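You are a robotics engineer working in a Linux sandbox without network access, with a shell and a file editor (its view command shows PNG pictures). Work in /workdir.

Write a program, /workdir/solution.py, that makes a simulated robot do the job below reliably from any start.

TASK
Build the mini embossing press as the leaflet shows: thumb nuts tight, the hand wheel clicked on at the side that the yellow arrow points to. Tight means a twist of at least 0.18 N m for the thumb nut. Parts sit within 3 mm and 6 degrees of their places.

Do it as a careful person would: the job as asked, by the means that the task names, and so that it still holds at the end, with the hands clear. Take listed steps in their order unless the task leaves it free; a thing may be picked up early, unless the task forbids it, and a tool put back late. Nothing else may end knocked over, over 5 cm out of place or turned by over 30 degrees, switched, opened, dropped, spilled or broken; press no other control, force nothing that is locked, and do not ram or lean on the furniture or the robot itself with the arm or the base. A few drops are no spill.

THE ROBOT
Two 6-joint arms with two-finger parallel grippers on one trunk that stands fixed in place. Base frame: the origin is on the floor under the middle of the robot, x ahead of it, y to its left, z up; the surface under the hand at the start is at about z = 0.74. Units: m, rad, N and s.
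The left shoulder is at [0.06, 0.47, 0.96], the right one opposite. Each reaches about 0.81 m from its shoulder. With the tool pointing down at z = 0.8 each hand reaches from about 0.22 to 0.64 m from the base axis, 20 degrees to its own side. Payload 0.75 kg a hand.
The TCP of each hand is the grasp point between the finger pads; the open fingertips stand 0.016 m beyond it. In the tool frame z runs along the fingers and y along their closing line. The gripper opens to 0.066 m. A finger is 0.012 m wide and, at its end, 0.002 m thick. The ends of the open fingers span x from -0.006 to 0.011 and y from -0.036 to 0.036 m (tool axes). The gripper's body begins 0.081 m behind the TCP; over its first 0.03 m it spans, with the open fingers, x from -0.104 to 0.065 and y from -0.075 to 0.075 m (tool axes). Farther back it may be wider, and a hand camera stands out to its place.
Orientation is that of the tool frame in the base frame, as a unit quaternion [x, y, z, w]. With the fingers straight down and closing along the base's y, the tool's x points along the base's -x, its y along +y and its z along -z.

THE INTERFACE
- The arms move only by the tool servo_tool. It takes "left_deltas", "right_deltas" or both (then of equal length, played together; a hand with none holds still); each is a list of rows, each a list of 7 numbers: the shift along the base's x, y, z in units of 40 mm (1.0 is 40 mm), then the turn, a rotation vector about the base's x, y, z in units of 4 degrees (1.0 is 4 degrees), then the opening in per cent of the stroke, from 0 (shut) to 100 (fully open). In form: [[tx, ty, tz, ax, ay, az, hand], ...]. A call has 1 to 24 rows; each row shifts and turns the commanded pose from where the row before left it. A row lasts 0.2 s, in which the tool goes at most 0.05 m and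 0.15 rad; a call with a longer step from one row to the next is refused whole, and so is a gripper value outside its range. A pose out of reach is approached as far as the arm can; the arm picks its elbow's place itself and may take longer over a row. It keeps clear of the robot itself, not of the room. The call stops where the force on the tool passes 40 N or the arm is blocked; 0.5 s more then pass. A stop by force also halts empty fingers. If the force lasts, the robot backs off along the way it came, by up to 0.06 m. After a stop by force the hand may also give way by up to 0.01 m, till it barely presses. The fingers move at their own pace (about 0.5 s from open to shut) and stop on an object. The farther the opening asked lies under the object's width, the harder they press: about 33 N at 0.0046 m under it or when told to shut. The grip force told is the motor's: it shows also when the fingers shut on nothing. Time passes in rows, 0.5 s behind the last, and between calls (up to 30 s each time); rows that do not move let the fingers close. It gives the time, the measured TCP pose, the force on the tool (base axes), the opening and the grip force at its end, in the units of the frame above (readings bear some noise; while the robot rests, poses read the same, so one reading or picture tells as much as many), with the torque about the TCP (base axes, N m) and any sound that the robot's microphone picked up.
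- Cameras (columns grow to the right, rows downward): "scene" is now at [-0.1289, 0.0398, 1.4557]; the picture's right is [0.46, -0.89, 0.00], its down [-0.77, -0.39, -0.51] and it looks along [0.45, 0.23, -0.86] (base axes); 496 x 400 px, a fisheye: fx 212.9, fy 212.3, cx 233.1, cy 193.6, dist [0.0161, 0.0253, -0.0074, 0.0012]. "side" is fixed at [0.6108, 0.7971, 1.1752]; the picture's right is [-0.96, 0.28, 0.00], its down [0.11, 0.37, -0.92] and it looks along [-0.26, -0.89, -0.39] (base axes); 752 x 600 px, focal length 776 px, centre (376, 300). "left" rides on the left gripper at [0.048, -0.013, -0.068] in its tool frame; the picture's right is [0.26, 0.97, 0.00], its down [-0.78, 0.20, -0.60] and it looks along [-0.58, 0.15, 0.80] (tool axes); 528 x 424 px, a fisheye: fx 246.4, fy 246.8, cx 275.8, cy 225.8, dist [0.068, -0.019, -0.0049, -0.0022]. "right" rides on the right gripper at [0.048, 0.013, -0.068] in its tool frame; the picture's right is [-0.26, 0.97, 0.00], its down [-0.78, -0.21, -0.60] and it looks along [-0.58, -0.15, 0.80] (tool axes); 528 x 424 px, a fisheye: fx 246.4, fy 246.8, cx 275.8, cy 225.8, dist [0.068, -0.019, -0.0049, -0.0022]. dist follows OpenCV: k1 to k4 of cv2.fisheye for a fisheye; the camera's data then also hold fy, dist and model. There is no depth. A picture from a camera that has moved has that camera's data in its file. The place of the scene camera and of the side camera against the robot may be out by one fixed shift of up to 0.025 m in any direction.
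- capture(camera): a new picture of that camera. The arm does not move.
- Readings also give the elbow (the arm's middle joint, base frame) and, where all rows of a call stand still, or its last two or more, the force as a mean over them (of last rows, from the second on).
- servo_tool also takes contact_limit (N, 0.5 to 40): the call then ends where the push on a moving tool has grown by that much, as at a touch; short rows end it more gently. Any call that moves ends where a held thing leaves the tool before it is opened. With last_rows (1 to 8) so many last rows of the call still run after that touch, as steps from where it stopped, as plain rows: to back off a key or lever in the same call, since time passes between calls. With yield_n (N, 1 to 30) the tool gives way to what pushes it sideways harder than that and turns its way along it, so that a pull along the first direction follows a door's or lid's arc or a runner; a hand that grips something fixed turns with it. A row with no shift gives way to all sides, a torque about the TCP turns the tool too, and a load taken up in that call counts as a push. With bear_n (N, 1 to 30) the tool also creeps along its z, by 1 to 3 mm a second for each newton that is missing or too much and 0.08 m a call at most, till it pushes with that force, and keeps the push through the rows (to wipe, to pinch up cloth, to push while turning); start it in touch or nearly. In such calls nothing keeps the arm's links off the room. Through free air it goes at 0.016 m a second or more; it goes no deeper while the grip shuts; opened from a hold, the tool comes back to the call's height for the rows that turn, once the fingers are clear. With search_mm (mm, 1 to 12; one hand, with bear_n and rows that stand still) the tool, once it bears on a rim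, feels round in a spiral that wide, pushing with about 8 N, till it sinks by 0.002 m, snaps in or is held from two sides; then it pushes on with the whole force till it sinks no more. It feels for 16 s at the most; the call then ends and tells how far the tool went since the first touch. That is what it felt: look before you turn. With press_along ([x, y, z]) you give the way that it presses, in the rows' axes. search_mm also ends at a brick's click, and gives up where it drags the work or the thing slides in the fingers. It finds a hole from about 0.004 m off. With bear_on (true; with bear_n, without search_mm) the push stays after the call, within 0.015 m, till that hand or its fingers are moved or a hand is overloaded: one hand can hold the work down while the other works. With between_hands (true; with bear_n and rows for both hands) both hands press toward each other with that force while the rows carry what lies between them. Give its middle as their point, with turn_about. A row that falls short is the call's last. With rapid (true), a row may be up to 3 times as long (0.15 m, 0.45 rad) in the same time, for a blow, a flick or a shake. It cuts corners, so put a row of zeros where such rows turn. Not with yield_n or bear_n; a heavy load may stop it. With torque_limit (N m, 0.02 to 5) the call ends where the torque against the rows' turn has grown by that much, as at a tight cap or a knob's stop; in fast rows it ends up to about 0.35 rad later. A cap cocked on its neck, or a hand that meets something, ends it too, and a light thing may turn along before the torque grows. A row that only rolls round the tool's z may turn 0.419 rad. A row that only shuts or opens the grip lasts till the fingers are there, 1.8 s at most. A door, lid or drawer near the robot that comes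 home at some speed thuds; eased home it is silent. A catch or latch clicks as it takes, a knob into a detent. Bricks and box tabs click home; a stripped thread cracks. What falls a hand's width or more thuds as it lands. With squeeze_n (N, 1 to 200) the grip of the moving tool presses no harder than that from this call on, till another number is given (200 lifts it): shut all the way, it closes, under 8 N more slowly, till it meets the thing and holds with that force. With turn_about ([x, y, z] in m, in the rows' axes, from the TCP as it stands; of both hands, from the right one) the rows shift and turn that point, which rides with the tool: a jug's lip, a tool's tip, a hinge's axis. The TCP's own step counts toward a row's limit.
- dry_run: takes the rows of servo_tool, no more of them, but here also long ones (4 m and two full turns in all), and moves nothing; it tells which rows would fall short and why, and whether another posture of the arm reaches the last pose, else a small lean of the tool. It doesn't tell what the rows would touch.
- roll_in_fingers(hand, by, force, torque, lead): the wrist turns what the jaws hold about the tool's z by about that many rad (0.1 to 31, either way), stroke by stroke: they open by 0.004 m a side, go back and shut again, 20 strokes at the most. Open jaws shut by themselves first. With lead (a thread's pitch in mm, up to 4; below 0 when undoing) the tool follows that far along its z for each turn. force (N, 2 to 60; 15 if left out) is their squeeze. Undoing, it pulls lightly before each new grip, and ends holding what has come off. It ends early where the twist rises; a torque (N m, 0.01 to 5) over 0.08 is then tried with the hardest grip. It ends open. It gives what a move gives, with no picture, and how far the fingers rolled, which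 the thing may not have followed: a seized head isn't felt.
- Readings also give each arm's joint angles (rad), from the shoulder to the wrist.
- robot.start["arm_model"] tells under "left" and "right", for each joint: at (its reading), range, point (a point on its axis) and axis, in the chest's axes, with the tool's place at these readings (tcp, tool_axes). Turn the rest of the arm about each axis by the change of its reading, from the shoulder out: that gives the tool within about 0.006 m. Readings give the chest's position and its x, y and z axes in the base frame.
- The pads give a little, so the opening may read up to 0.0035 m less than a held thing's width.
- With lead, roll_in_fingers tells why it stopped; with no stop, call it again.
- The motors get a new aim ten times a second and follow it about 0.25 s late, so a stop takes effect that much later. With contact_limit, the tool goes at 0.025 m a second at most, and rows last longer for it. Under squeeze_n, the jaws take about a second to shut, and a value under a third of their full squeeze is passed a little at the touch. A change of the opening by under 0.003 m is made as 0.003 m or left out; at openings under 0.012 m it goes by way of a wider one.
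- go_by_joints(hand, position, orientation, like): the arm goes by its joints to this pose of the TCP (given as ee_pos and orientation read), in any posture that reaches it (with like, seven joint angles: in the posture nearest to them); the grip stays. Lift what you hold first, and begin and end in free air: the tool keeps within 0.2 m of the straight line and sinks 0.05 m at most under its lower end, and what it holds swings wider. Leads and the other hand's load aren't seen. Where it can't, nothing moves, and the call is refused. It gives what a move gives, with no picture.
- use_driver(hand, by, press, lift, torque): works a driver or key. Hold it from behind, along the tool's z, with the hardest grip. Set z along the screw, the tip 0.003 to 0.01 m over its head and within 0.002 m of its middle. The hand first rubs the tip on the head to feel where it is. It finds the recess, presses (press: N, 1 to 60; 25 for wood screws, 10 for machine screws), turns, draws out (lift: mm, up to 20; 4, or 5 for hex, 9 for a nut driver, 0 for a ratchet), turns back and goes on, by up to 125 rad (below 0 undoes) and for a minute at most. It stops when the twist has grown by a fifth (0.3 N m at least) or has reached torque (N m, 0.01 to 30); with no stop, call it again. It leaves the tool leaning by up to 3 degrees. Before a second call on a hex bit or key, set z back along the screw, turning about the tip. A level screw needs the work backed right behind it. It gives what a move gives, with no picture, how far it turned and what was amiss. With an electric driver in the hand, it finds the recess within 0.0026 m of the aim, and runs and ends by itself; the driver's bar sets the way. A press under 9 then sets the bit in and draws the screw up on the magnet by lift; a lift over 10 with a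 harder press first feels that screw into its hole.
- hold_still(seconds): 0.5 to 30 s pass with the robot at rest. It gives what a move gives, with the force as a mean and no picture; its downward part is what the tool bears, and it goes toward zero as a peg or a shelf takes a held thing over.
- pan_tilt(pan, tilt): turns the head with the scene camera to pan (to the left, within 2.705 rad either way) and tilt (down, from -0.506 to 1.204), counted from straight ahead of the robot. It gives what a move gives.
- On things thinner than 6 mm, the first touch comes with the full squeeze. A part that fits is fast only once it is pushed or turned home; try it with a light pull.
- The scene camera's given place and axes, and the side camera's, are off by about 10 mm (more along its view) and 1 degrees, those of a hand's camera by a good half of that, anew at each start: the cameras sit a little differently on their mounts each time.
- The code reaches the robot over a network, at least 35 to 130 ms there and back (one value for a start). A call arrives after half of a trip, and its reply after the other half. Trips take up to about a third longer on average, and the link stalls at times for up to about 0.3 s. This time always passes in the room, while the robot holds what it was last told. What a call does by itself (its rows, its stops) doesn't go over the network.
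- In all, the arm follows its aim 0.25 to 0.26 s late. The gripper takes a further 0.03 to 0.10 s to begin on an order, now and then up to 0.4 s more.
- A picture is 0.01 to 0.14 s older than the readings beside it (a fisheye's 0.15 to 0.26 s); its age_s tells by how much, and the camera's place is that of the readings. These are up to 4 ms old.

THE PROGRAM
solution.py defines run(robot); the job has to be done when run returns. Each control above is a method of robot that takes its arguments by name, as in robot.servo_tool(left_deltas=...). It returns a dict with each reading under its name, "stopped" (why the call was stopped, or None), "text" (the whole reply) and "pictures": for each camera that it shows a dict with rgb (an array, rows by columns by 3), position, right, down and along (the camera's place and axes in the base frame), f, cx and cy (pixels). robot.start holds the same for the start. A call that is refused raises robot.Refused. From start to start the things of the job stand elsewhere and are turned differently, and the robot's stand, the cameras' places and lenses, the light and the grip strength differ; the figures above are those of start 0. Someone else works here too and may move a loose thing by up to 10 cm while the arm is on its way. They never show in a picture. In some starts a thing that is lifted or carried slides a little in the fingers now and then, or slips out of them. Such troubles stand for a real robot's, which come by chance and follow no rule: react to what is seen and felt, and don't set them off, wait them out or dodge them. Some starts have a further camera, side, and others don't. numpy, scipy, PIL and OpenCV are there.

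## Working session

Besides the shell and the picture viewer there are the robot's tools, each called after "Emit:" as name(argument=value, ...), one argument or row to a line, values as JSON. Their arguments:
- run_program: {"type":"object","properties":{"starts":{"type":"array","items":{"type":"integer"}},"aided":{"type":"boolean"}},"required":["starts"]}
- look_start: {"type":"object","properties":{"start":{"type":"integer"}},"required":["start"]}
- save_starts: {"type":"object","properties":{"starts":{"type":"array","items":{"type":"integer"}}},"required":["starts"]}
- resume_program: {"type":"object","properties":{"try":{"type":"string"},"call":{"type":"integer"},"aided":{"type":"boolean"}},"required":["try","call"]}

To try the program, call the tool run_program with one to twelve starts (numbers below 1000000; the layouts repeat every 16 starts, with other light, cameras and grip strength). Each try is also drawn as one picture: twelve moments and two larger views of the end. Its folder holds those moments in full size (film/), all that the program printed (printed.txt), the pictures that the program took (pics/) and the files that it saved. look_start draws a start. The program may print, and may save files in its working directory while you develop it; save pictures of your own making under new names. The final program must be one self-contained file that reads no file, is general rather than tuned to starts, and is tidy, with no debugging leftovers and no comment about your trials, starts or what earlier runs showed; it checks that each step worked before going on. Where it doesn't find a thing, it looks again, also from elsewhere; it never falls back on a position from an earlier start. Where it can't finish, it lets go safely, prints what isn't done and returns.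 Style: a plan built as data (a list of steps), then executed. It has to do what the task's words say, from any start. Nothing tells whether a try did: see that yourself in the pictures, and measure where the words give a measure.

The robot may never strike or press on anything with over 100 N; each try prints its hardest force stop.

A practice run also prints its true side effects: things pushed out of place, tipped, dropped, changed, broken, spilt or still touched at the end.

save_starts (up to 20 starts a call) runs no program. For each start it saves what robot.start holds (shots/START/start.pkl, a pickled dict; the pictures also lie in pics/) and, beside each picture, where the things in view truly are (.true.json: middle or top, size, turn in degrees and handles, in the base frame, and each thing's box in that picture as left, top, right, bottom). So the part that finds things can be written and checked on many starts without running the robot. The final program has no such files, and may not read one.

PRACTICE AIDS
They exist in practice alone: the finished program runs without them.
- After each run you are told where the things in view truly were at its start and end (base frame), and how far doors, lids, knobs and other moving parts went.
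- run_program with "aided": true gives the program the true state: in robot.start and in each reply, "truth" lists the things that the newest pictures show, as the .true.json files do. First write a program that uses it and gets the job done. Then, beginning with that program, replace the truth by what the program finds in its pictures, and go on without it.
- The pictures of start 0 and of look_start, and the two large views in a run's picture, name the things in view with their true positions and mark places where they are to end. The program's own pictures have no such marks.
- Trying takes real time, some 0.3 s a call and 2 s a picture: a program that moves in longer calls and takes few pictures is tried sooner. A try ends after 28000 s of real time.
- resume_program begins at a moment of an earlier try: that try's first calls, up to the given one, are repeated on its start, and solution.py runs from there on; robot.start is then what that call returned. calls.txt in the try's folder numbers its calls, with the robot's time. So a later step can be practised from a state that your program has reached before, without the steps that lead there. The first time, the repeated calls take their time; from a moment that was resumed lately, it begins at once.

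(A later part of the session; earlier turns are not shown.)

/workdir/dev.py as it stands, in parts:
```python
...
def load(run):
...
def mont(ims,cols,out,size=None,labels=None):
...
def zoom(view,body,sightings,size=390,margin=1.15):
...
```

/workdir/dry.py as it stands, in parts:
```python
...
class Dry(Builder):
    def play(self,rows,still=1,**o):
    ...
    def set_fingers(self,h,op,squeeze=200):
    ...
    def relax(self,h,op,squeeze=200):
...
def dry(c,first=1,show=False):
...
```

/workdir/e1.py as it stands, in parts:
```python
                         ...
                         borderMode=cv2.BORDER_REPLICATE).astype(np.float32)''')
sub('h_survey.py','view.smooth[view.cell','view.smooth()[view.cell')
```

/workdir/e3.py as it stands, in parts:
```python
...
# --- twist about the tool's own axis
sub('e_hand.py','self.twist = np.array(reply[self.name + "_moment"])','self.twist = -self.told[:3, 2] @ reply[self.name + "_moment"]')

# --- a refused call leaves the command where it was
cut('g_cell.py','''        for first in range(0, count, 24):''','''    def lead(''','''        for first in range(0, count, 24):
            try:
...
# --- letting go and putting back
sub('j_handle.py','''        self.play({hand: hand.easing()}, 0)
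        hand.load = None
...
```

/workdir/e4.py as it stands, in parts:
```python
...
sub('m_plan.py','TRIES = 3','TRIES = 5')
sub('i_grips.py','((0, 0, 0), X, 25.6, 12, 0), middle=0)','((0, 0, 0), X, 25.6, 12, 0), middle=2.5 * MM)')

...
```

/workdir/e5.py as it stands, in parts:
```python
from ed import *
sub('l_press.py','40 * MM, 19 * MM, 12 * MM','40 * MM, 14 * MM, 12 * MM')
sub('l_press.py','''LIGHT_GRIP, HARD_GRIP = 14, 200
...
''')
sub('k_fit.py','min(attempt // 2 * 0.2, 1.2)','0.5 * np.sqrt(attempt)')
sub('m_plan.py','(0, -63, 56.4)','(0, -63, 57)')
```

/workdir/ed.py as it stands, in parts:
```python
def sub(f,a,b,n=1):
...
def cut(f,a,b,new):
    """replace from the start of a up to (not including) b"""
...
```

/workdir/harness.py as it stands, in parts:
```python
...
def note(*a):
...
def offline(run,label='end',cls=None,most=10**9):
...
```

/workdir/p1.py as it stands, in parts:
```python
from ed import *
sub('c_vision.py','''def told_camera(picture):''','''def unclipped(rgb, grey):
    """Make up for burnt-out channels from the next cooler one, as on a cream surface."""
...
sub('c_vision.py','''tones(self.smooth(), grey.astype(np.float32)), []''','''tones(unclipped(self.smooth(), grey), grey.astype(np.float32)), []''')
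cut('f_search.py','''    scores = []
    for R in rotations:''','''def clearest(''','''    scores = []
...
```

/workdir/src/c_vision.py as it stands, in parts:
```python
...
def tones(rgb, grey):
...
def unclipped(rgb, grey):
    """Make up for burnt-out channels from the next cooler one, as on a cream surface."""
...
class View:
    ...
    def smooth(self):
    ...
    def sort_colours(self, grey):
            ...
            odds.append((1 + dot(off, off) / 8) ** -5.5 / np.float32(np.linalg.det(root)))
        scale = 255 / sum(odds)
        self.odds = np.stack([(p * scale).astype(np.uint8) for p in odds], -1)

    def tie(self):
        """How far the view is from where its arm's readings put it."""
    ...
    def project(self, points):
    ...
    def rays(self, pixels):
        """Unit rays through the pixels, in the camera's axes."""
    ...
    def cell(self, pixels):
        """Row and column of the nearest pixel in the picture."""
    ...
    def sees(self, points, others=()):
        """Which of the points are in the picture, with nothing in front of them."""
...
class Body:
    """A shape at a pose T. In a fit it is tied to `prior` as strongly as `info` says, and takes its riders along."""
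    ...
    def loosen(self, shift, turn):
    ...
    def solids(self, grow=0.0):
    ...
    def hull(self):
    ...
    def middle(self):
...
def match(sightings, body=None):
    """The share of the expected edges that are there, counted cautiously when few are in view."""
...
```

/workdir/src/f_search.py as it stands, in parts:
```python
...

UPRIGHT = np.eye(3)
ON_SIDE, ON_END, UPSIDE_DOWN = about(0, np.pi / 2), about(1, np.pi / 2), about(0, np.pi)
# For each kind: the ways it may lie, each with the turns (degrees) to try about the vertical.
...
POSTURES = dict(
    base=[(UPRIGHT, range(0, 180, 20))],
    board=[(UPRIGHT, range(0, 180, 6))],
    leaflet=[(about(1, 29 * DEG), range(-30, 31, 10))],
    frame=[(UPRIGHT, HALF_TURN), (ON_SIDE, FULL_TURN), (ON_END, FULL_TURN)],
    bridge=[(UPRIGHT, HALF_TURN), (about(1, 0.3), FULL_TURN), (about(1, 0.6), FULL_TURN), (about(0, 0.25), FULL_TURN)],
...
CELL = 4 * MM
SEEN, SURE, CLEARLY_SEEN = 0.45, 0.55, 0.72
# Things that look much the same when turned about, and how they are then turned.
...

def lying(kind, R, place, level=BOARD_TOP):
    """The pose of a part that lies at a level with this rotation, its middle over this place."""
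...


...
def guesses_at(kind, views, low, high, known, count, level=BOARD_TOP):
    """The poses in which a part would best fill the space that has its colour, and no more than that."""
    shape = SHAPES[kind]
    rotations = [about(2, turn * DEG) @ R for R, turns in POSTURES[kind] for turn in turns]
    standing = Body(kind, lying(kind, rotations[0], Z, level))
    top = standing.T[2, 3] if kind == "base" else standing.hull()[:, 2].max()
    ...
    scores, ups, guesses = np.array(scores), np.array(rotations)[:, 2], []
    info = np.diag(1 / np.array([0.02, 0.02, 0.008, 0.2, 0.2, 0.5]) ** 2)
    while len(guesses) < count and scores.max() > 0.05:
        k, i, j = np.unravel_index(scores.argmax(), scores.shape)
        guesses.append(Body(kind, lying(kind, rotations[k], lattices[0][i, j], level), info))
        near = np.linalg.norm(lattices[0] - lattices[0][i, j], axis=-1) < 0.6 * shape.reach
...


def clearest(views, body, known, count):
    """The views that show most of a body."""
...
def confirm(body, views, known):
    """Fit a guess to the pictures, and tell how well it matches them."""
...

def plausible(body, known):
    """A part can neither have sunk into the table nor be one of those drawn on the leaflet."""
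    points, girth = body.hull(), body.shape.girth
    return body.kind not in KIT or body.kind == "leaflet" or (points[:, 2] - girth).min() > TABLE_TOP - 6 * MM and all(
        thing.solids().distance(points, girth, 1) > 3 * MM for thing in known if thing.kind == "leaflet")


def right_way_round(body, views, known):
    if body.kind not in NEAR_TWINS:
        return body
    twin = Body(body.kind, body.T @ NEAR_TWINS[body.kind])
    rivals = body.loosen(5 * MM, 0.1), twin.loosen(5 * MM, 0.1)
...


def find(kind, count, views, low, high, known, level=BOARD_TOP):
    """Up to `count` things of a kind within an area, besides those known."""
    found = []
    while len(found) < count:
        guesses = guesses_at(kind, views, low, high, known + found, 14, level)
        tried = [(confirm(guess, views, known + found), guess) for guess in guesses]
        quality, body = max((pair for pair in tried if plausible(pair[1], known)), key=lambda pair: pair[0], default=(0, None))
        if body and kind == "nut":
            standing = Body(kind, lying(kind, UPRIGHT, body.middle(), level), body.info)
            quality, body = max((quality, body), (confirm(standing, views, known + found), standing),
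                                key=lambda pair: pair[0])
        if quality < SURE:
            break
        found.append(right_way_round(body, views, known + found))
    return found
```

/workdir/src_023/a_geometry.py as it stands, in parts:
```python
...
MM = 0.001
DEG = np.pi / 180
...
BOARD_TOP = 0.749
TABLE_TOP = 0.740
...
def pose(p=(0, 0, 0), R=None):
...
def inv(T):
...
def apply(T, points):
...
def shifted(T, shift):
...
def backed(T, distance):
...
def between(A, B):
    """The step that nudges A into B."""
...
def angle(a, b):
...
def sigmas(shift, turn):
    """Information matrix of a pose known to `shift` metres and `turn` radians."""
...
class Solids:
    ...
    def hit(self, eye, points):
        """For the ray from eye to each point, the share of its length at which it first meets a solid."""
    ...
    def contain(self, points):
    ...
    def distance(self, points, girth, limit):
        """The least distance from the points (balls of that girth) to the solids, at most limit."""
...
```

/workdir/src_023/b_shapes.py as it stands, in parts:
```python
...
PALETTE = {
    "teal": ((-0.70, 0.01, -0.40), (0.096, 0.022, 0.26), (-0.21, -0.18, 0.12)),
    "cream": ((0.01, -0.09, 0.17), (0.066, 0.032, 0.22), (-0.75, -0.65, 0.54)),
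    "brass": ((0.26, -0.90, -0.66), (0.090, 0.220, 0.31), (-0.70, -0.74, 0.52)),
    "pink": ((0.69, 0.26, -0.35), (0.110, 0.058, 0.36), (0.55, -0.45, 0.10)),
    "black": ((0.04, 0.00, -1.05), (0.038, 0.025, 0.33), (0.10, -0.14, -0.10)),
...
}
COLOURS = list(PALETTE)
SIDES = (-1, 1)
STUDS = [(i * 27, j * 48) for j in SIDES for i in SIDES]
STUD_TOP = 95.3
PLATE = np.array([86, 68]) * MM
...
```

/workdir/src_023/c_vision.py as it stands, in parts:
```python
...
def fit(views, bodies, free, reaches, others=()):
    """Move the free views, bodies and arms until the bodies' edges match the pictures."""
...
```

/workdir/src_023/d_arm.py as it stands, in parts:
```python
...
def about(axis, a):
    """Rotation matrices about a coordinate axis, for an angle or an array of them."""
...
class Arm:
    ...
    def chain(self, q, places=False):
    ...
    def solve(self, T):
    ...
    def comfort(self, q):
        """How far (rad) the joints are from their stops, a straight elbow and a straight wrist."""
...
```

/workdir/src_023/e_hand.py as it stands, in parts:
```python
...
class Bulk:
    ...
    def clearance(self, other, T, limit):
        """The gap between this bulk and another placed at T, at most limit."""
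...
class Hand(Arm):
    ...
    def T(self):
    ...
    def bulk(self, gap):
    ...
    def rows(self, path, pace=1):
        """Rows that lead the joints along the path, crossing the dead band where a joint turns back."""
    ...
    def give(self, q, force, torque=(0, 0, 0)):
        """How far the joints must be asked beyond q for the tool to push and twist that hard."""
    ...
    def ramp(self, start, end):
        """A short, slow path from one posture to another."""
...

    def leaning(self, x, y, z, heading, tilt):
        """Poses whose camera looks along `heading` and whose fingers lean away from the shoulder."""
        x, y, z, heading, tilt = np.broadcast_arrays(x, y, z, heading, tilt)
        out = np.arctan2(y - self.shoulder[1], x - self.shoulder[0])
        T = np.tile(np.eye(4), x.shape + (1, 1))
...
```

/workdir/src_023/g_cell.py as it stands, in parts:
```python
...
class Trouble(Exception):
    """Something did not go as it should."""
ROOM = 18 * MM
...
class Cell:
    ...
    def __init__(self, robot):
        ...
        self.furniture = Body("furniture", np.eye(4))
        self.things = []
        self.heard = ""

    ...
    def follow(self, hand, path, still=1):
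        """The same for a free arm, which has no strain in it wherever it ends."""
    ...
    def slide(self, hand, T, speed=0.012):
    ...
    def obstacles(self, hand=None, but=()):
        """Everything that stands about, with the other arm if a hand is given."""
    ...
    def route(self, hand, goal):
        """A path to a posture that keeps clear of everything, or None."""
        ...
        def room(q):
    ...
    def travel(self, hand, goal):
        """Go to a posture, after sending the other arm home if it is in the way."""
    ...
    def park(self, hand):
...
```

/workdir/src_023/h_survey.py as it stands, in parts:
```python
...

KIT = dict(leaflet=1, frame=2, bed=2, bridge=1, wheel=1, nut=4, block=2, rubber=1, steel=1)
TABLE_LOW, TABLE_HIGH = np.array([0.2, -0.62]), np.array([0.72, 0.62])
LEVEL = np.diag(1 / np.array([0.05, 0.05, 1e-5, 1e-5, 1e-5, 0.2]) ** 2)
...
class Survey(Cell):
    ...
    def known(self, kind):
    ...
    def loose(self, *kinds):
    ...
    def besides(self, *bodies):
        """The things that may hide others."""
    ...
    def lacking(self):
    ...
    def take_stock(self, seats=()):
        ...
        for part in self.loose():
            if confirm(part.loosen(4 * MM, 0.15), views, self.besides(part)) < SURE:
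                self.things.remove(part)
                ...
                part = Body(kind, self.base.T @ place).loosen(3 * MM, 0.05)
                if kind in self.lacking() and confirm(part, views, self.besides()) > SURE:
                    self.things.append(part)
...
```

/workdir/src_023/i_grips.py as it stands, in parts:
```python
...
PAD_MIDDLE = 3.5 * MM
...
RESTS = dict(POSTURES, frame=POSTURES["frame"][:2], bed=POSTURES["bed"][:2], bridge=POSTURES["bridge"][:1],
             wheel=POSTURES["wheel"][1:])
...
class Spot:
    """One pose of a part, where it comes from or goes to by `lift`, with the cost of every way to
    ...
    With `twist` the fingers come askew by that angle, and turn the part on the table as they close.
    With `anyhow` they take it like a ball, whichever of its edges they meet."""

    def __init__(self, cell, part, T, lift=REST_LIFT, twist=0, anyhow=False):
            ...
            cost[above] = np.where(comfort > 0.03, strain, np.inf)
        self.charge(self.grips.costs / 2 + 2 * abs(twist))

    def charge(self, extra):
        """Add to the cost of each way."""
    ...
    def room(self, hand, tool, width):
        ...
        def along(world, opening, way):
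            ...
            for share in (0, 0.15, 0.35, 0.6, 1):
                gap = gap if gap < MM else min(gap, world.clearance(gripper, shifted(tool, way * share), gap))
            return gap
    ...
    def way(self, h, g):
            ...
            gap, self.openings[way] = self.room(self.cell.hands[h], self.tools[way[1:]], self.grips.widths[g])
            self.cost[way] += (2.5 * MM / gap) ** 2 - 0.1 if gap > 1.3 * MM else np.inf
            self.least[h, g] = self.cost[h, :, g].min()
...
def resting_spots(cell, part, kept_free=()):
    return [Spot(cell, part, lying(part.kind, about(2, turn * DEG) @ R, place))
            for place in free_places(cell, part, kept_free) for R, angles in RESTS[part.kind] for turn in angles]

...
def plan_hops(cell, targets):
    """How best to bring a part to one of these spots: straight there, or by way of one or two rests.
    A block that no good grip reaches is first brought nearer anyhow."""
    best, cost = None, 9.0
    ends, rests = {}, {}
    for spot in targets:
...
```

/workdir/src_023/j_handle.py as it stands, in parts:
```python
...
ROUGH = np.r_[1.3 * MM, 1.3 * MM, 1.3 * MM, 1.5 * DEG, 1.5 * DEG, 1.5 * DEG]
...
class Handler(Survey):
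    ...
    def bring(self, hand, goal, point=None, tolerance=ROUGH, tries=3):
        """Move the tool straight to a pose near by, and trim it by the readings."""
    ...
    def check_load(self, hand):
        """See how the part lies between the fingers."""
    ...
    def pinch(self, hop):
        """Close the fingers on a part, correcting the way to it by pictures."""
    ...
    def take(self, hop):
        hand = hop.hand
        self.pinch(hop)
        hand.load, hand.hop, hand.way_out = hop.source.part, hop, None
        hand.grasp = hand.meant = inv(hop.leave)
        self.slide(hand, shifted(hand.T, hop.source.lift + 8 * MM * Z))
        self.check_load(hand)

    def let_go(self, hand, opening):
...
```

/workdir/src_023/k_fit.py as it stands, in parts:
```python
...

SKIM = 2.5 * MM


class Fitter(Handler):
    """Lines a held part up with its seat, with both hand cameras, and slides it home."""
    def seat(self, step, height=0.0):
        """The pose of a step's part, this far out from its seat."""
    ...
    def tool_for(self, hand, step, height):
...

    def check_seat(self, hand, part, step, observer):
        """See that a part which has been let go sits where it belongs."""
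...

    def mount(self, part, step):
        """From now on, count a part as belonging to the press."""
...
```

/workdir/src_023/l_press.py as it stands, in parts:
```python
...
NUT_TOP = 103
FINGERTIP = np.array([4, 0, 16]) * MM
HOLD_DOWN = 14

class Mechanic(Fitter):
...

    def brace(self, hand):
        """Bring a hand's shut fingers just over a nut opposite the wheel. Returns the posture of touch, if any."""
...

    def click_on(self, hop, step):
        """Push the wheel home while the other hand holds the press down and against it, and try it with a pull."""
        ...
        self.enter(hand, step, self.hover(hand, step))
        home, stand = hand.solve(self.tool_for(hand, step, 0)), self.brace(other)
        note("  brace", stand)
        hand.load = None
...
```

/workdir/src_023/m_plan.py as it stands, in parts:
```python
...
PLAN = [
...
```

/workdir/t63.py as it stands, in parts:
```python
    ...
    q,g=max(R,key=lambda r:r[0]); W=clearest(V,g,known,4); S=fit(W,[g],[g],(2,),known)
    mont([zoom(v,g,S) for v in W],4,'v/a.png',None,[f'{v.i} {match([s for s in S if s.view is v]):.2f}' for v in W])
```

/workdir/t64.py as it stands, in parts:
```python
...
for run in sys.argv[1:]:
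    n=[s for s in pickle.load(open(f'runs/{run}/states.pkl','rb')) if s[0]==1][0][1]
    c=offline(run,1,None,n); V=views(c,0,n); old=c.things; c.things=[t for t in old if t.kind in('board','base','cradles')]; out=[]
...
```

View /workdir/v/a.png

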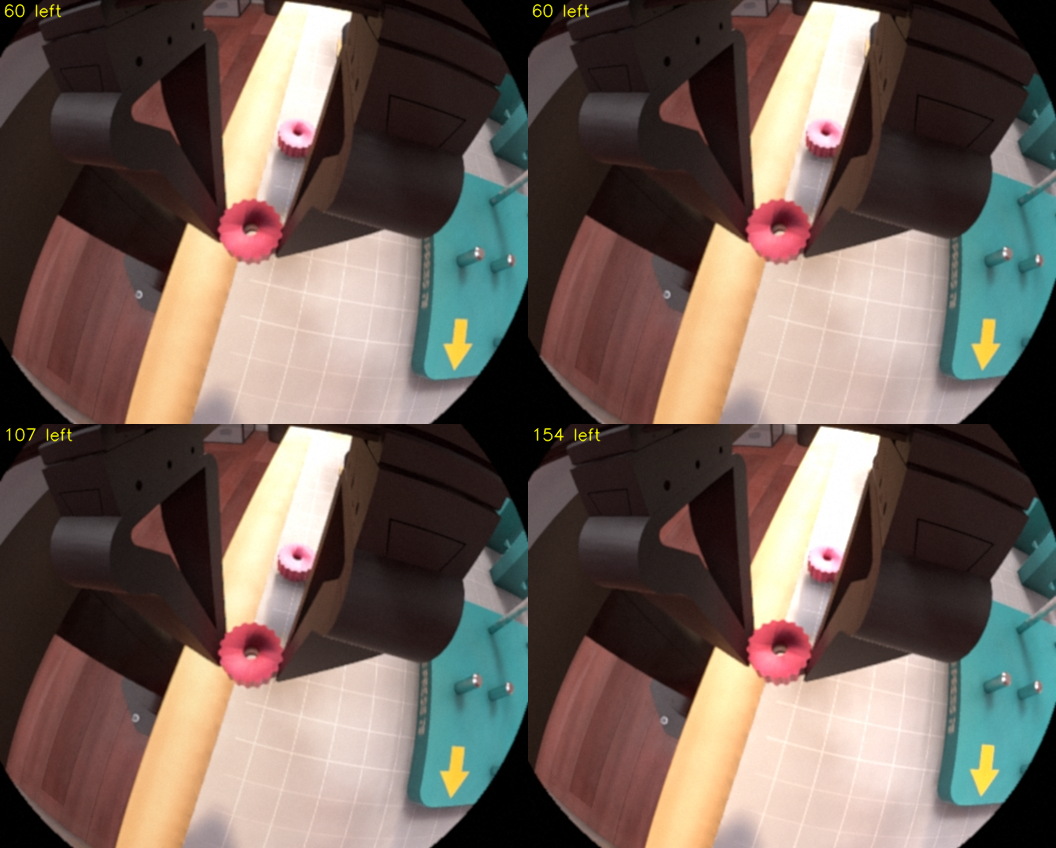

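```bash
cd /workdir; export OMP_NUM_THREADS=1; cat > t66.py <<'E'
# t66.py run:label:kind:index ... : the four clearest survey views of a part, with its colour's odds
from t63 import *
ims=[];labs=[]
for a in sys.argv[1:]:
    run,kind,k=a.split(':'); n=[s for s in pickle.load(open(f'runs/{run}/states.pkl','rb')) if s[0]==1][0][1]
    c=offline(run,1,None,n); V=views(c,0,n); b=c.known(kind)[int(k)]; known=c.besides(b); W=clearest(V,b,known,4); S=fit(W,[b.loosen(3*MM,.1)],[b],(4,3,2),known)
    for v in W:
        ims.append(zoom(v,b,S,195,1.5)); labs.append(f'{v.i} {match([s for s in S if s.view is v]):.2f}')
        keep=v.image; v.image=np.ascontiguousarray(v.odds[...,[COLOURS.index(b.shape.colour),COLOURS.index('board'),COLOURS.index('wood')]]); ims.append(zoom(v,b,[],195,1.5)); labs.append(''); v.image=keep
mont(ims,8,'v/a.png',None,labs)
E
python t66.py 023_start50:bed:0 023_start50:bed:1 023_start50:block:1 023_start51:nut:3 023_start51:nut:2 023_start48:steel:0; cat o1.txt | tail -n +5
```

```text
start53 lea 0.78/1 OFF3|fra 0.95/1|fra 0.95/2|bed 0.91/2|bed 0.88/1|bri 0.85/4|whe 0.90/2|nut 0.95/1|nut 0.94/1|nut 0.94/2|nut 0.92/2|blo 0.68/1|blo 0.59/2|rub 0.84/3|ste 0.78/1
```

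View /workdir/v/a.png

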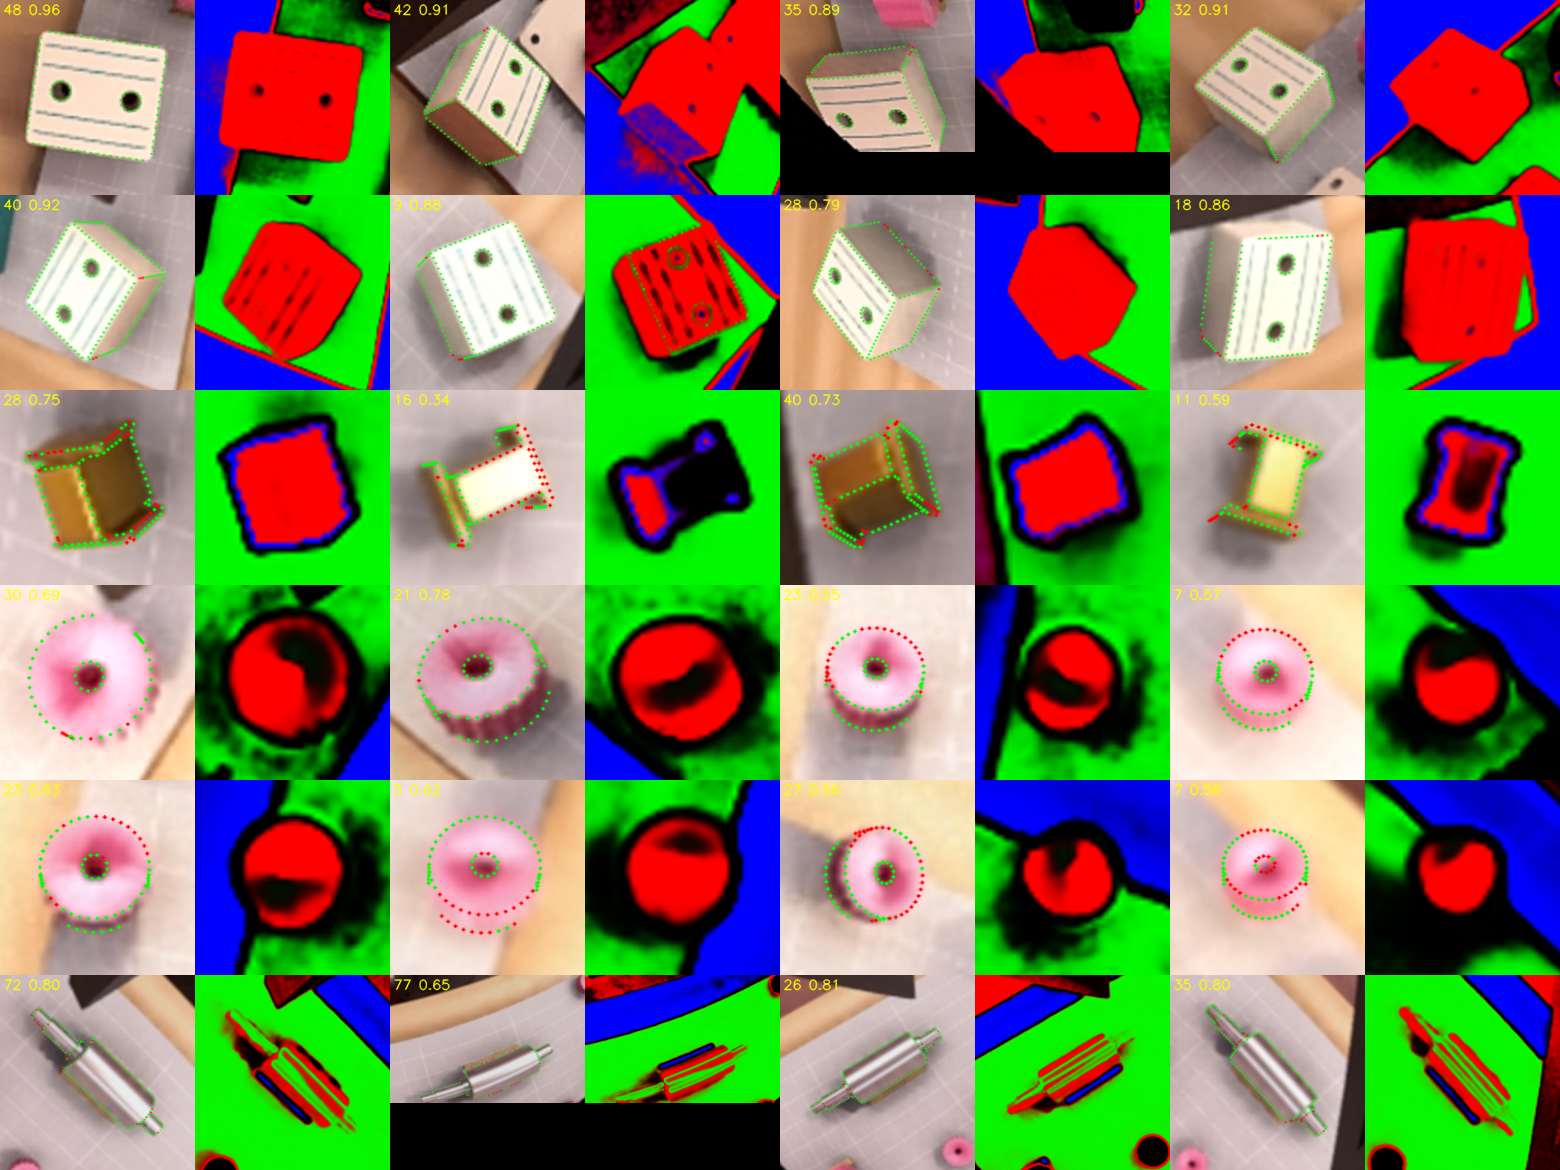

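```bash
cd /workdir; export OMP_NUM_THREADS=1; cat > t67.py <<'E'
# tones inside known parts, over the surveys and the pictures with a nut in hand
from t63 import *
D=collections.defaultdict(list)
def inside(v,b,known):
    U=v.project(b.hull()); U=U[v.valid[v.cell(U)]]
    if len(U)<10: return
    lo,hi=U.min(0).astype(int),U.max(0).astype(int)+1
    P=np.stack(np.meshgrid(np.arange(lo[0],hi[0]),np.arange(lo[1],hi[1])),-1).reshape(-1,2).astype(float)
    P=P[np.random.permutation(len(P))[:300]]; P=P[v.valid[v.cell(P)]]
    eye=v.T[:3,3]; ends=eye+v.rays(P)@v.T[:3,:3].T
    t=b.solids(-1.0*MM).hit(eye,ends); ok=np.isfinite(t); P=P[ok]; W=eye+(ends[ok]-eye)*t[ok,None]
    if not len(P): return
    P=P[v.sees(W,known)]
    D[b.shape.colour].append(np.c_[tones(unclipped(v.smooth(),v.arm.grey),v.arm.grey)[v.cell(P)],v.odds[v.cell(P)]/255])
for run in sys.argv[1:]:
    n=[s for s in pickle.load(open(f'runs/{run}/states.pkl','rb')) if s[0]==1][0][1]
    c=offline(run,1,None,n); V=views(c,0,n)
    for b in c.loose('nut','block','wheel','bed'):
        for v in clearest(V,b,c.besides(b),5): inside(v,b,c.besides(b))
pickle.dump({k:np.concatenate(v) for k,v in D.items()},open('tones.pkl','wb'))
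for k,v in D.items():
    v=np.concatenate(v); print(k,len(v),dict(zip(COLOURS,v[:,3:].mean(0).round(2).tolist())))
c=offline('023_start51',1,None,62); v=views(c,59,61)[0]; t=tones(v.smooth(),v.arm.grey)[::-1,::-1]; o=v.odds[::-1,::-1]
for x,y in((232,232),(250,250),(270,235),(250,208),(238,215)): print(t[y,x],o[y,x])
for x,y in((70,330),(130,230),(250,60)): print('floor',t[y,x],o[y,x])
E
python t67.py 023_start{50,51,53,54,58,62}; cat o1.txt | tail -n +6
```

```text
cream 11305 {'teal': 0.0, 'cream': 0.94, 'brass': 0.0, 'pink': 0.0, 'black': 0.01, 'steel': 0.03, 'yellow': 0.0, 'wood': 0.01, 'board': 0.01, 'wall': 0.0}
pink 25424 {'teal': 0.0, 'cream': 0.0, 'brass': 0.0, 'pink': 0.96, 'black': 0.0, 'steel': 0.02, 'yellow': 0.0, 'wood': 0.0, 'board': 0.0, 'wall': 0.01}
brass 8595 {'teal': 0.0, 'cream': 0.07, 'brass': 0.81, 'pink': 0.0, 'black': 0.0, 'steel': 0.0, 'yellow': 0.05, 'wood': 0.07, 'board': 0.0, 'wall': 0.0}
[ 0.64  0.16 -0.13] [  0   0   0 190   0   0   0   0   0  64]
[ 0.74  0.18 -0.2 ] [  0   0   0  46   0   0   0   0   0 208]
[ 0.83  0.19 -0.38] [  0   0   0  16   0   0   0   0   0 238]
[ 0.89  0.2  -0.64] [  0   0   0  50   0   0   0   0   0 204]
[ 0.88  0.2  -0.49] [  0   0   0  20   0   0   0   0   0 234]
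floor [ 0.41 -0.06 -0.95] [  0   0   0  11   0 242   0   0   0   0]
floor [ 0.38 -0.12 -2.  ] [  2  11  29  72  15 121   0   1   0   0]
floor [ 0.51 -0.1  -0.86] [  0   1   1  36   0 213   0   0   0   1]
start54 lea 0.92/3|fra 0.96/1|fra 0.92/1|bed 0.93/1|bed 0.90/2|bri 0.83/6|whe 0.93/3|nut 0.95/1|nut 0.94/1|nut 0.94/1|nut 0.92/1|blo 0.84/1|blo 0.80/2|rub 0.89/3|ste 0.87/1
```

```bash
cd /workdir; export OMP_NUM_THREADS=1; pkill -f t64.py; cat > p2.py <<'E'
from ed import *
sub('b_shapes.py','''COLOURS = list(PALETTE)
''','''COLOURS = list(PALETTE)
# What a colour may be taken for in shade or glare, and how much that still counts.
MISTAKEN = (("pink", "wall", 0.35), ("brass", "yellow", 0.5), ("brass", "wood", 0.1), ("brass", "cream", 0.1))
''')
sub('c_vision.py','''        scale = 255 / sum(odds)
''','''        scale = 255 / sum(odds)
        for colour, other, share in MISTAKEN:
            odds[COLOURS.index(colour)] += share * odds[COLOURS.index(other)]
''')
cut('f_search.py','def plausible(','def right_way_round(','''def plausible(body, known):
    """A part cannot be sunk into the table or another part, nor be one of those drawn on the leaflet."""
    if body.kind not in KIT or body.kind == "leaflet":
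        return True
    points, girth, core = body.hull(), body.shape.girth, body.solids().centres[0]
    return (points[:, 2] - girth).min() > TABLE_TOP - 6 * MM and not any(
        thing.solids().distance(points, girth, 1) < 3 * MM if thing.kind == "leaflet" else thing.solids().contain(core)
        for thing in known if thing.kind in KIT)


''')
sub('h_survey.py','''KIT = dict(leaflet=1, frame=2, bed=2, bridge=1, wheel=1, nut=4, block=2, rubber=1, steel=1)
''','')
sub('f_search.py','''UPRIGHT = np.eye(3)
''','''KIT = dict(leaflet=1, frame=2, bridge=1, bed=2, wheel=1, nut=4, block=2, rubber=1, steel=1)
UPRIGHT = np.eye(3)
''')
sub('h_survey.py','''                if kind in self.lacking() and confirm(part, views, self.besides()) > SURE:''','''                if kind in self.lacking() and confirm(part, views, self.besides()) > SURE and plausible(part, self.things):''')
sub('h_survey.py','''            if confirm(part.loosen(4 * MM, 0.15), views, self.besides(part)) < SURE:''','''            others = self.besides(part)
            if confirm(part.loosen(4 * MM, 0.15), views, others) < SURE or not plausible(part, others):''')
# tighter grips as a last resort, and another grip after a mishap
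sub('i_grips.py','''            self.cost[way] += (2.5 * MM / gap) ** 2 - 0.1 if gap > 1.3 * MM else np.inf''','''            self.cost[way] += (2.5 * MM / max(gap, 1.2 * MM)) ** 2 - 0.1 - min(gap / MM - 1.2, 0) if gap > 0 else np.inf''')
sub('i_grips.py','''                gap = gap if gap < MM else min(''','''                gap = gap if gap <= 0 else min(''')
sub('i_grips.py','''    best, cost = None, 9.0
''','''    best, cost = None, 14.0
''')
sub('i_grips.py','''        self.charge(self.grips.costs / 2 + 2 * abs(twist))
''','''        self.charge(self.grips.costs / 2 + 2 * abs(twist) + sum(
            (np.abs(self.tools - tool)[..., :3, :] < [0.4, 0.4, 0.4, 0.02]).all((-1, -2)) for tool in cell.mishaps))
''')
sub('i_grips.py','''    With `anyhow` they take it like a ball, whichever of its edges they meet."""''','''    With `anyhow` they take it like a ball, whichever of its edges they meet.
    Ways like those that have ended in a mishap cost more."""''')
sub('g_cell.py','''        self.things = []
        self.heard''','''        self.things, self.mishaps = [], []
        self.heard''')
sub('j_handle.py','''        self.pinch(hop)
        hand.load, hand.hop, hand.way_out = hop.source.part, hop, None
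        hand.grasp = hand.meant = inv(hop.leave)
        self.slide(hand, shifted(hand.T, hop.source.lift + 8 * MM * Z))
        self.check_load(hand)
''','''        self.mishaps.append(hop.source.T @ hop.take)
        self.pinch(hop)
        hand.load, hand.hop, hand.way_out = hop.source.part, hop, None
        hand.grasp = hand.meant = inv(hop.leave)
        self.slide(hand, shifted(hand.T, hop.source.lift + 8 * MM * Z))
        self.check_load(hand)
        self.mishaps.pop()
''')
E
python p2.py; (python t64.py 023_start{50,51,53,57,58,59,60,62,63} > o1.txt 2>&1 &); python dry.py 023_start48:1 2>&1 | tail -3; grep -n "rubber" -A28 runs/023_start57/notes.txt | grep seated;  grep -n "rubber" -A28 runs/023_start59/notes.txt | grep seated
```

```text
023_start48 bas:[-96. -24.]['nut', 'nut'];[-96. -24.]['nut'];[-96. -24.][]|fra:l24 0.4|fra:l12 0.2|rub:l0 0.2|bed:r6 2.4|bed FAIL no way to bring the bed to its place|blo:l24 1.2|blo:l24,l0 2.4;l0 0.9|ste:r12 0.1|bridge FAIL no way to bring the bridge to its place|nut:r0 0.5|nut:r0 0.5|nut:l0 0.4|nut:r36,l0 3.8;l0 0.5|whe:r6 0.2;braceTrue t=1049 181
133-  seated [-0.34  1.21 -0.64] [-0.3   0.33  0.05]
105-  seated [ 0.02 -0.9  -0.25] [-0.52  0.04  0.03]
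```

```bash
cd /workdir; export OMP_NUM_THREADS=1; cat > p3.py <<'E'
from ed import *
cut('l_press.py','    def brace(self, hand):','    def click_on(','')
sub('l_press.py','''        home, stand = hand.solve(self.tool_for(hand, step, 0)), self.brace(other)
''','''        home = hand.solve(self.tool_for(hand, step, 0))
        stand = self.poise(other, [(x, y, NUT_TOP) for x, y in STUDS if y > 0], 25 * DEG, ROOM)
''')
sub('l_press.py','''FINGERTIP = np.array([4, 0, 16]) * MM
''','')
sub('k_fit.py','''SKIM = 2.5 * MM
''','''SKIM = 2.5 * MM
FINGERTIP = np.array([4, 0, 16]) * MM
ROLLER_TOP = (0, 0, 36)
''')
cut('k_fit.py','    def check_seat(','    def mount(','''    def poise(self, hand, points, slant, room):
        """Bring a hand's shut fingers just over one of these points of the press. Returns the posture of touch, if any."""
        tops, tilts = apply(self.base.T, np.array(points) * MM), np.array([0, 10, 20, 30, 40]) * DEG
        tools = hand.leaning(*tops.T[..., None, None], np.arange(0, 360, 30)[:, None] * DEG, tilts) @ pose(-FINGERTIP)
        merit = np.minimum(hand.comfort(hand.solve(tools)), 0.4) - 0.3 * np.abs(tilts - slant)
        world = self.obstacles(hand)
        self.set_fingers(hand, 0)
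        for k in np.argsort(-merit, None)[:np.count_nonzero(merit > 0.05)]:
            tool = tools.reshape(-1, 4, 4)[k]
            above = shifted(tool, 1.4 * room * Z)
            path = world.clearance(hand.bulk(0), above, room) >= room and self.route(hand, hand.solve(above))
            if path:
                self.follow(hand, path, 2)
                self.bring(hand, shifted(tool, 5 * MM * Z), tolerance=2 * ROUGH)
                return hand.solve(tool)
        return None

    def strain(self, *pushes):
        """Have each hand, taken to stand in the posture given with it, push with the force given with it."""
        self.play({hand: hand.rows(hand.ramp(hand.want, q + hand.give(q, force)))
                   for hand, q, force in pushes if q is not None})

    def brush_roller(self, hand, way):
        """Stroke the rubber roller along its axis with the fingertips, and come back."""
        posture, opening = hand.q, hand.opening
        touch = self.poise(hand, [ROLLER_TOP], 0, 11 * MM)
        note("  brush", touch)
        if touch is not None:
            for force in (-7 * Z, 5 * way - 7 * Z):
                self.strain((hand, touch, force))
                note("   brushed", apply(inv(self.base.T), apply(hand.T, FINGERTIP)) / MM)
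            self.relax(hand, 0)
            self.slide(hand, shifted(hand.T, 70 * MM * Z))
        self.set_fingers(hand, opening)
        self.travel(hand, posture)

    def check_seat(self, hand, part, step, observer):
        """See that a part which has been let go sits where it belongs.
        A block that has landed on the rubber roller's collar drops when that is brushed away from it."""
        for may_brush in (bool(step.shove), bool(step.shove), False):
            part.T = self.seat(step)
            self.measure(hand, part, observer, (10, 6, 4, 3, 2))
            note("  seated", self.offset(part, step)[:3] / MM, self.offset(part, step)[3:] / DEG)
            if not may_brush or self.height(part, step) < 1.2 * MM and not FORCE(self, step):
                break
            self.brush_roller(hand, -self.base.T[:3, :3] @ step.shove)
        if np.linalg.norm(self.offset(part, step)[:3]) > 4 * MM:
            raise Trouble("the " + part.kind + " is not seated")
        self.mount(part, step)

''')
E
python p3.py; cat >> harness.py <<'E'
def FORCE(cell,step):
    if step.place[1]<0 and not hasattr(cell,'forced') and int(cell.robot.start['right_ee_pos'][0]*1e4)%2: cell.forced=1; note('FORCED'); return True
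    return False
E
cat > t68.py <<'E'
from dry import *
import dry as D, dev
# brush from both hands in several runs
for run in '023_start57 023_start59 023_start50 023_start62 023_start63 023_start58'.split():
    out=[]
    for h in (0,1):
        c=offline(run,8,Dry,0); del c.log; c.robot.log=[]; c.robot.t=0; c.step=PLAN[8]; L=[]; dev.note=lambda *a:L.append(a); t=time.time()
        hand=c.hands[h]; c.park(c.other(hand))
        c.set_fingers=lambda h,op,s=0:(setattr(h,'opening',op),setattr(h,'gap',op))
        q=c.poise(hand,[ROLLER_TOP],0,11*MM)
        out.append(None if q is None else (round(angle(hand.tool(q)[:3,2],-Z)/DEG),round(float(c.obstacles(hand,c.known('rubber')+c.known('bed')).clearance(hand.bulk(0),hand.tool(q),.03))*1e3),np.round(between(hand.chain(q),hand.chain(q+hand.give(q,5*c.base.T[:3,1]-7*Z)))[:3]*1e3).tolist(),round(time.time()-t)))
    print(run,out)
E
python t68.py; cat o1.txt
```

```text
023_start57 [(10, 5, [16.0, 29.0, -15.0], 0), (10, 6, [-24.0, 16.0, -8.0], 0)]
023_start59 [None, (0, 13, [-22.0, 24.0, -6.0], 0)]
023_start50 [None, (0, 12, [-25.0, 26.0, -7.0], 0)]
023_start62 [(0, 13, [15.0, 28.0, -11.0], 0), None]
023_start63 [None, (0, 13, [-24.0, 25.0, -7.0], 0)]
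023_start58 [(0, 11, [17.0, 29.0, -14.0], 0), (10, 6, [-27.0, 17.0, -9.0], 0)]
start50 lea 0.91/2|fra 0.94/1|fra 0.94/2|bri 0.92/3|bed 0.90/1|bed MISSING 0.53|whe 0.89/1|nut 0.96/1|nut 0.95/1|nut 0.94/1|nut 0.94/2|blo 0.73/2|blo 0.73/2|rub 0.90/2|ste 0.85/1
start51 lea 0.95/2|fra 0.93/1|fra 0.93/2|bri 0.85/4|bed 0.95/1|bed 0.76/2 OFF469|whe 0.93/1|nut 0.95/1|nut 0.92/2|nut 0.72/1|nut 0.65/3|blo 0.81/2|blo 0.66/4|rub 0.87/2|ste 0.86/1
start53 lea 0.78/1 OFF3|fra 0.95/1|fra 0.95/2|bri 0.85/4|bed 0.91/2|bed 0.88/1|whe 0.90/2|nut 0.95/1|nut 0.94/1|nut 0.94/2|nut 0.92/2|blo 0.71/1|blo 0.64/2|rub 0.84/3|ste 0.78/1
```

```bash
cd /workdir; export OMP_NUM_THREADS=1; pkill -f t64.py; cat > p4.py <<'E'
from ed import *
cut('f_search.py','def find(kind',None,'''def find(kind, count, views, low, high, known, level=BOARD_TOP):
    """Up to `count` things of a kind within an area, besides those known.
    Where the best guess is a doubtful one, every other posture is tried in its place."""
    def best_of(guesses):
        tried = [(confirm(guess, views, known + found), guess) for guess in guesses]
        return max((pair for pair in tried if plausible(pair[1], known + found)), key=lambda pair: pair[0], default=(0, None))

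    found = []
    while len(found) < count:
        quality, body = best_of(guesses_at(kind, views, low, high, known + found, 14, level))
        if kind in KIT and 0.4 < quality < 0.85:
            quality, body = best_of([body] + [Body(kind, lying(kind, R, body.middle(), level), GUESSED) for R in rotations_of(kind)])
        if quality < SURE:
            break
        found.append(right_way_round(body, views, known + found))
    return found

''')
sub('f_search.py','''    rotations = [about(2, turn * DEG) @ R for R, turns in POSTURES[kind] for turn in turns]
''','''    rotations = rotations_of(kind)
''')
sub('f_search.py','''    info = np.diag(1 / np.array([0.02, 0.02, 0.008, 0.2, 0.2, 0.5]) ** 2)
''','')
sub('f_search.py','''lattices[0][i, j], level), info))''','''lattices[0][i, j], level), GUESSED))''')
sub('f_search.py','''SEEN, SURE''','''GUESSED = sigmas([0.02, 0.02, 0.008], [0.2, 0.2, 0.5])
SEEN, SURE''')
sub('f_search.py','''def lying(''','''def rotations_of(kind, postures=POSTURES):
    return [about(2, turn * DEG) @ R for R, turns in postures[kind] for turn in turns]


def lying(''')
sub('i_grips.py','''    return [Spot(cell, part, lying(part.kind, about(2, turn * DEG) @ R, place))
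            for place in free_places(cell, part, kept_free) for R, angles in RESTS[part.kind] for turn in angles]''','''    return [Spot(cell, part, lying(part.kind, R, place))
            for place in free_places(cell, part, kept_free) for R in rotations_of(part.kind, RESTS)]''')
sub('e_hand.py','''    def leaning(self, x, y, z, heading, tilt):
        """Poses whose camera looks along `heading` and whose fingers lean away from the shoulder."""
        x, y, z, heading, tilt = np.broadcast_arrays(x, y, z, heading, tilt)
        out = np.arctan2(y - self.shoulder[1], x - self.shoulder[0])''','''    def leaning(self, x, y, z, heading, tilt, veer=0):
        """Poses whose camera looks along `heading` and whose fingers lean away from the shoulder, or `veer` off that."""
        x, y, z, heading, tilt, veer = np.broadcast_arrays(x, y, z, heading, tilt, veer)
        out = np.arctan2(y - self.shoulder[1], x - self.shoulder[0]) + veer''')
sub('k_fit.py','''        tops, tilts = apply(self.base.T, np.array(points) * MM), np.array([0, 10, 20, 30, 40]) * DEG
        tools = hand.leaning(*tops.T[..., None, None], np.arange(0, 360, 30)[:, None] * DEG, tilts) @ pose(-FINGERTIP)
        merit = np.minimum(hand.comfort(hand.solve(tools)), 0.4) - 0.3 * np.abs(tilts - slant)
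''','''        tops = apply(self.base.T, np.array(points) * MM).T[..., None, None, None]
        headings, tilts, veers = np.meshgrid(np.arange(0, 360, 30) * DEG, np.arange(0, 41, 10) * DEG, [0, 0.5, 0.9])
        tools = hand.leaning(*tops, headings, tilts, hand.side * veers) @ pose(-FINGERTIP)
        merit = np.minimum(hand.comfort(hand.solve(tools)), 0.4) - 0.3 * np.abs(tilts - slant) - 0.05 * veers
''')
sub('k_fit.py','''            above = shifted(tool, 1.4 * room * Z)
            path = world.clearance(hand.bulk(0), above, room) >= room and self.route(hand, hand.solve(above))
''','''            near, above = shifted(tool, 1.2 * room * Z), shifted(tool, 25 * MM * Z)
            path = world.clearance(hand.bulk(0), near, room) >= room and self.route(hand, hand.solve(above))
''')
sub('k_fit.py','[ROLLER_TOP], 0, 11 * MM)','[ROLLER_TOP], 0, 9 * MM)')
E
python p4.py; sed -i 's/0,11\*MM/0,9*MM/' t68.py; (python t64.py 023_start{50,57,58,59,60,62,63,53} > o1.txt 2>&1 &); python t68.py; tail -c 300 src/f_search.py; head -c 100 src/g_cell.py
```

```text
023_start57 [(10, 6, [16.0, 28.0, -15.0], 0), (10, 6, [-24.0, 16.0, -8.0], 0)]
023_start59 [None, (0, 13, [-22.0, 24.0, -6.0], 0)]
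023_start50 [None, (0, 12, [-25.0, 26.0, -7.0], 0)]
023_start62 [(0, 13, [15.0, 28.0, -11.0], 0), None]
023_start63 [None, (0, 13, [-24.0, 25.0, -7.0], 0)]
023_start58 [(0, 11, [17.0, 29.0, -14.0], 0), (10, 6, [-27.0, 17.0, -9.0], 0)]
ind in KIT and 0.4 < quality < 0.85:
            quality, body = best_of([body] + [Body(kind, lying(kind, R, body.middle(), level), GUESSED) for R in rotations_of(kind)])
        if quality < SURE:
            break
        found.append(right_way_round(body, views, known + found))
    return found

# ---------------------------------------------------------------- moving and looking

class Trouble
```

```bash
cd /workdir; export OMP_NUM_THREADS=1; cat > p5.py <<'E'
from ed import *
cut('k_fit.py','    def brush_roller(','    def mount(','''    def brush_roller(self, way):
        """Stroke the rubber roller along its axis with the fingertips of the nearer hand."""
        hand = min(self.hands, key=lambda hand: np.linalg.norm(hand.shoulder - self.base.T[:3, 3]))
        self.park(self.other(hand))
        touch = self.poise(hand, [ROLLER_TOP], 0, 9 * MM)
        note("  brush", touch)
        if touch is not None:
            for force in (-7 * Z, 5 * way - 7 * Z):
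                self.strain((hand, touch, force))
                note("   brushed", apply(inv(self.base.T), apply(hand.T, FINGERTIP)) / MM)
            self.relax(hand, 0)
            self.slide(hand, backed(hand.T, 70 * MM))

    def check_seat(self, hand, part, step, observer):
        """See that a part which has been let go sits where it belongs.
        A block that has landed on the rubber roller's collar drops when that is brushed away from it."""
        part.T = self.seat(step)
        self.measure(hand, part, observer, (10, 6, 4, 3, 2))
        note("  seated", self.offset(part, step)[:3] / MM, self.offset(part, step)[3:] / DEG)
        if np.linalg.norm(self.offset(part, step)[:3]) > 4 * MM:
            raise Trouble("the " + part.kind + " is not seated")
        if step.shove and (self.height(part, step) > 1.2 * MM or FORCE(self, step)):
            self.brush_roller(-self.base.T[:3, :3] @ step.shove)
        self.mount(part, step)

''')
sub('f_search.py','''    return found

''','''    return found


''')
E
python p5.py; tail -c 100 src/f_search.py | cat -A | tail -4;  tail -c 100 src/e_hand.py | cat -A | tail -4; cat > t69.py <<'E'
from dry import *
import dev
# plans from the states in which there was no way
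c=offline('023_start60','end',Dry,0); del c.log
for h in c.hands: h.load=None
t=time.time(); print(dry(c,3),time.time()-t)
E
python t69.py; cat o1.txt
```

```text
        found.append(right_way_round(body, views, known + found))$
    return found$
$
$
) @ about(2, heading - out) @ DOWN$
        T[..., :3, 3] = np.stack([x, y, z], -1)$
        return T$
fra:r60,l36 12.0;l36 0.5[21s]|rub:l0 0.2|bed:l6 0.9|bed:r6 0.2|blo:l30 1.1|blo:l0 0.9|ste:r10 0.1|bri:r12 0.7|nut:r0 0.4|nut:r0 0.3|nut:l0 0.4|nut:r18,l18,l0 6.6;l18,l0 3.6;l0 0.4[12s]|whe:r6 0.2;braceTrue t=1069 56.80031943321228
start50 lea 0.91/2|fra 0.94/1|fra 0.94/2|bri 0.92/3|bed 0.90/1|bed 0.96/0|whe 0.89/1|nut 0.96/1|nut 0.95/1|nut 0.94/1|nut 0.94/2|blo 0.73/2|blo 0.73/2|rub 0.90/2|ste 0.85/1
start57 lea 0.95/3|fra 0.96/1|fra 0.93/2|bri 0.89/6 OFF9000|bed 0.93/2|bed 0.80/1|whe 0.92/2|nut 0.95/1|nut 0.95/1|nut 0.95/1|nut 0.94/2|blo 0.82/2|blo 0.82/2|rub 0.87/3|ste 0.88/1
```

```bash
cd /workdir; export OMP_NUM_THREADS=1; cat > t70.py <<'E'
from dry import *
import dev
c=offline('023_start60','end',Dry,0); del c.log
for h in c.hands: h.load=None
p=c.loose('frame')[0]; step=PLAN[3]
def show(T):
    p.T=T; t=time.time(); hops,cost=plan_hops(c,c.targets(step)); out=[]
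    for h in hops or []:
        out.append((h.hand.name[0],[round(angle(s.T[:3,:3]@g[:3,2],-Z)/DEG) for s,g in((h.source,h.take),(h.target,h.leave))],np.round(apply(h.take,np.array([PAD_MIDDLE,0,.01]))*1e3).tolist(),round(h.width*1e3),
          [round(s.room(h.hand,s.T@g,h.width)[0]*1e3,1) for s,g in((h.source,h.take),(h.target,h.leave))],round(h.cost,1),np.round(h.target.T[2,:3]).tolist()))
    print(round(cost,1),round(time.time()-t),out,flush=True)
show(p.T)
for yaw in (0,60,150,240): show(lying('frame',about(2,yaw*DEG)@ON_SIDE,np.array([.5,.1,0])))
E
python t70.py
```

```text
12.0 21 [('r', [30, 60], [22.0, 1.0, 74.0], 30, [np.float64(0.6), np.float64(1.1)], np.float64(10.7), [0.0, 0.0, 1.0]), ('l', [36, 36], [-18.0, 0.0, 60.0], 18, [np.float64(7.2), np.float64(6.1)], np.float64(0.5), [-0.0, -0.0, 1.0])]
11.8 17 [('l', [0, 0], [-22.0, 3.0, 45.0], 30, [np.float64(1.9), np.float64(1.9)], np.float64(4.2), [0.0, 1.0, 0.0]), ('l', [42, 48], [22.0, 1.0, 74.0], 30, [np.float64(1.4), np.float64(1.6)], np.float64(6.8), [-0.0, -0.0, 1.0])]
12.1 17 [('l', [0, 0], [22.0, 3.0, 45.0], 30, [np.float64(1.9), np.float64(1.9)], np.float64(4.4), [0.0, 1.0, 0.0]), ('l', [42, 48], [22.0, 1.0, 74.0], 30, [np.float64(1.4), np.float64(1.6)], np.float64(6.8), [-0.0, -0.0, 1.0])]
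7.0 9 [('l', [42, 48], [22.0, 1.0, 74.0], 30, [np.float64(1.4), np.float64(1.6)], np.float64(7.0), [-0.0, -0.0, 1.0])]
10.1 16 [('l', [24, 66], [-22.0, 1.0, 73.0], 30, [np.float64(1.3), np.float64(1.3)], np.float64(9.2), [0.0, 0.0, 1.0]), ('l', [0, 0], [19.0, -0.0, 60.0], 18, [np.float64(7.3), np.float64(5.2)], np.float64(0.2), [-0.0, -0.0, 1.0])]
```

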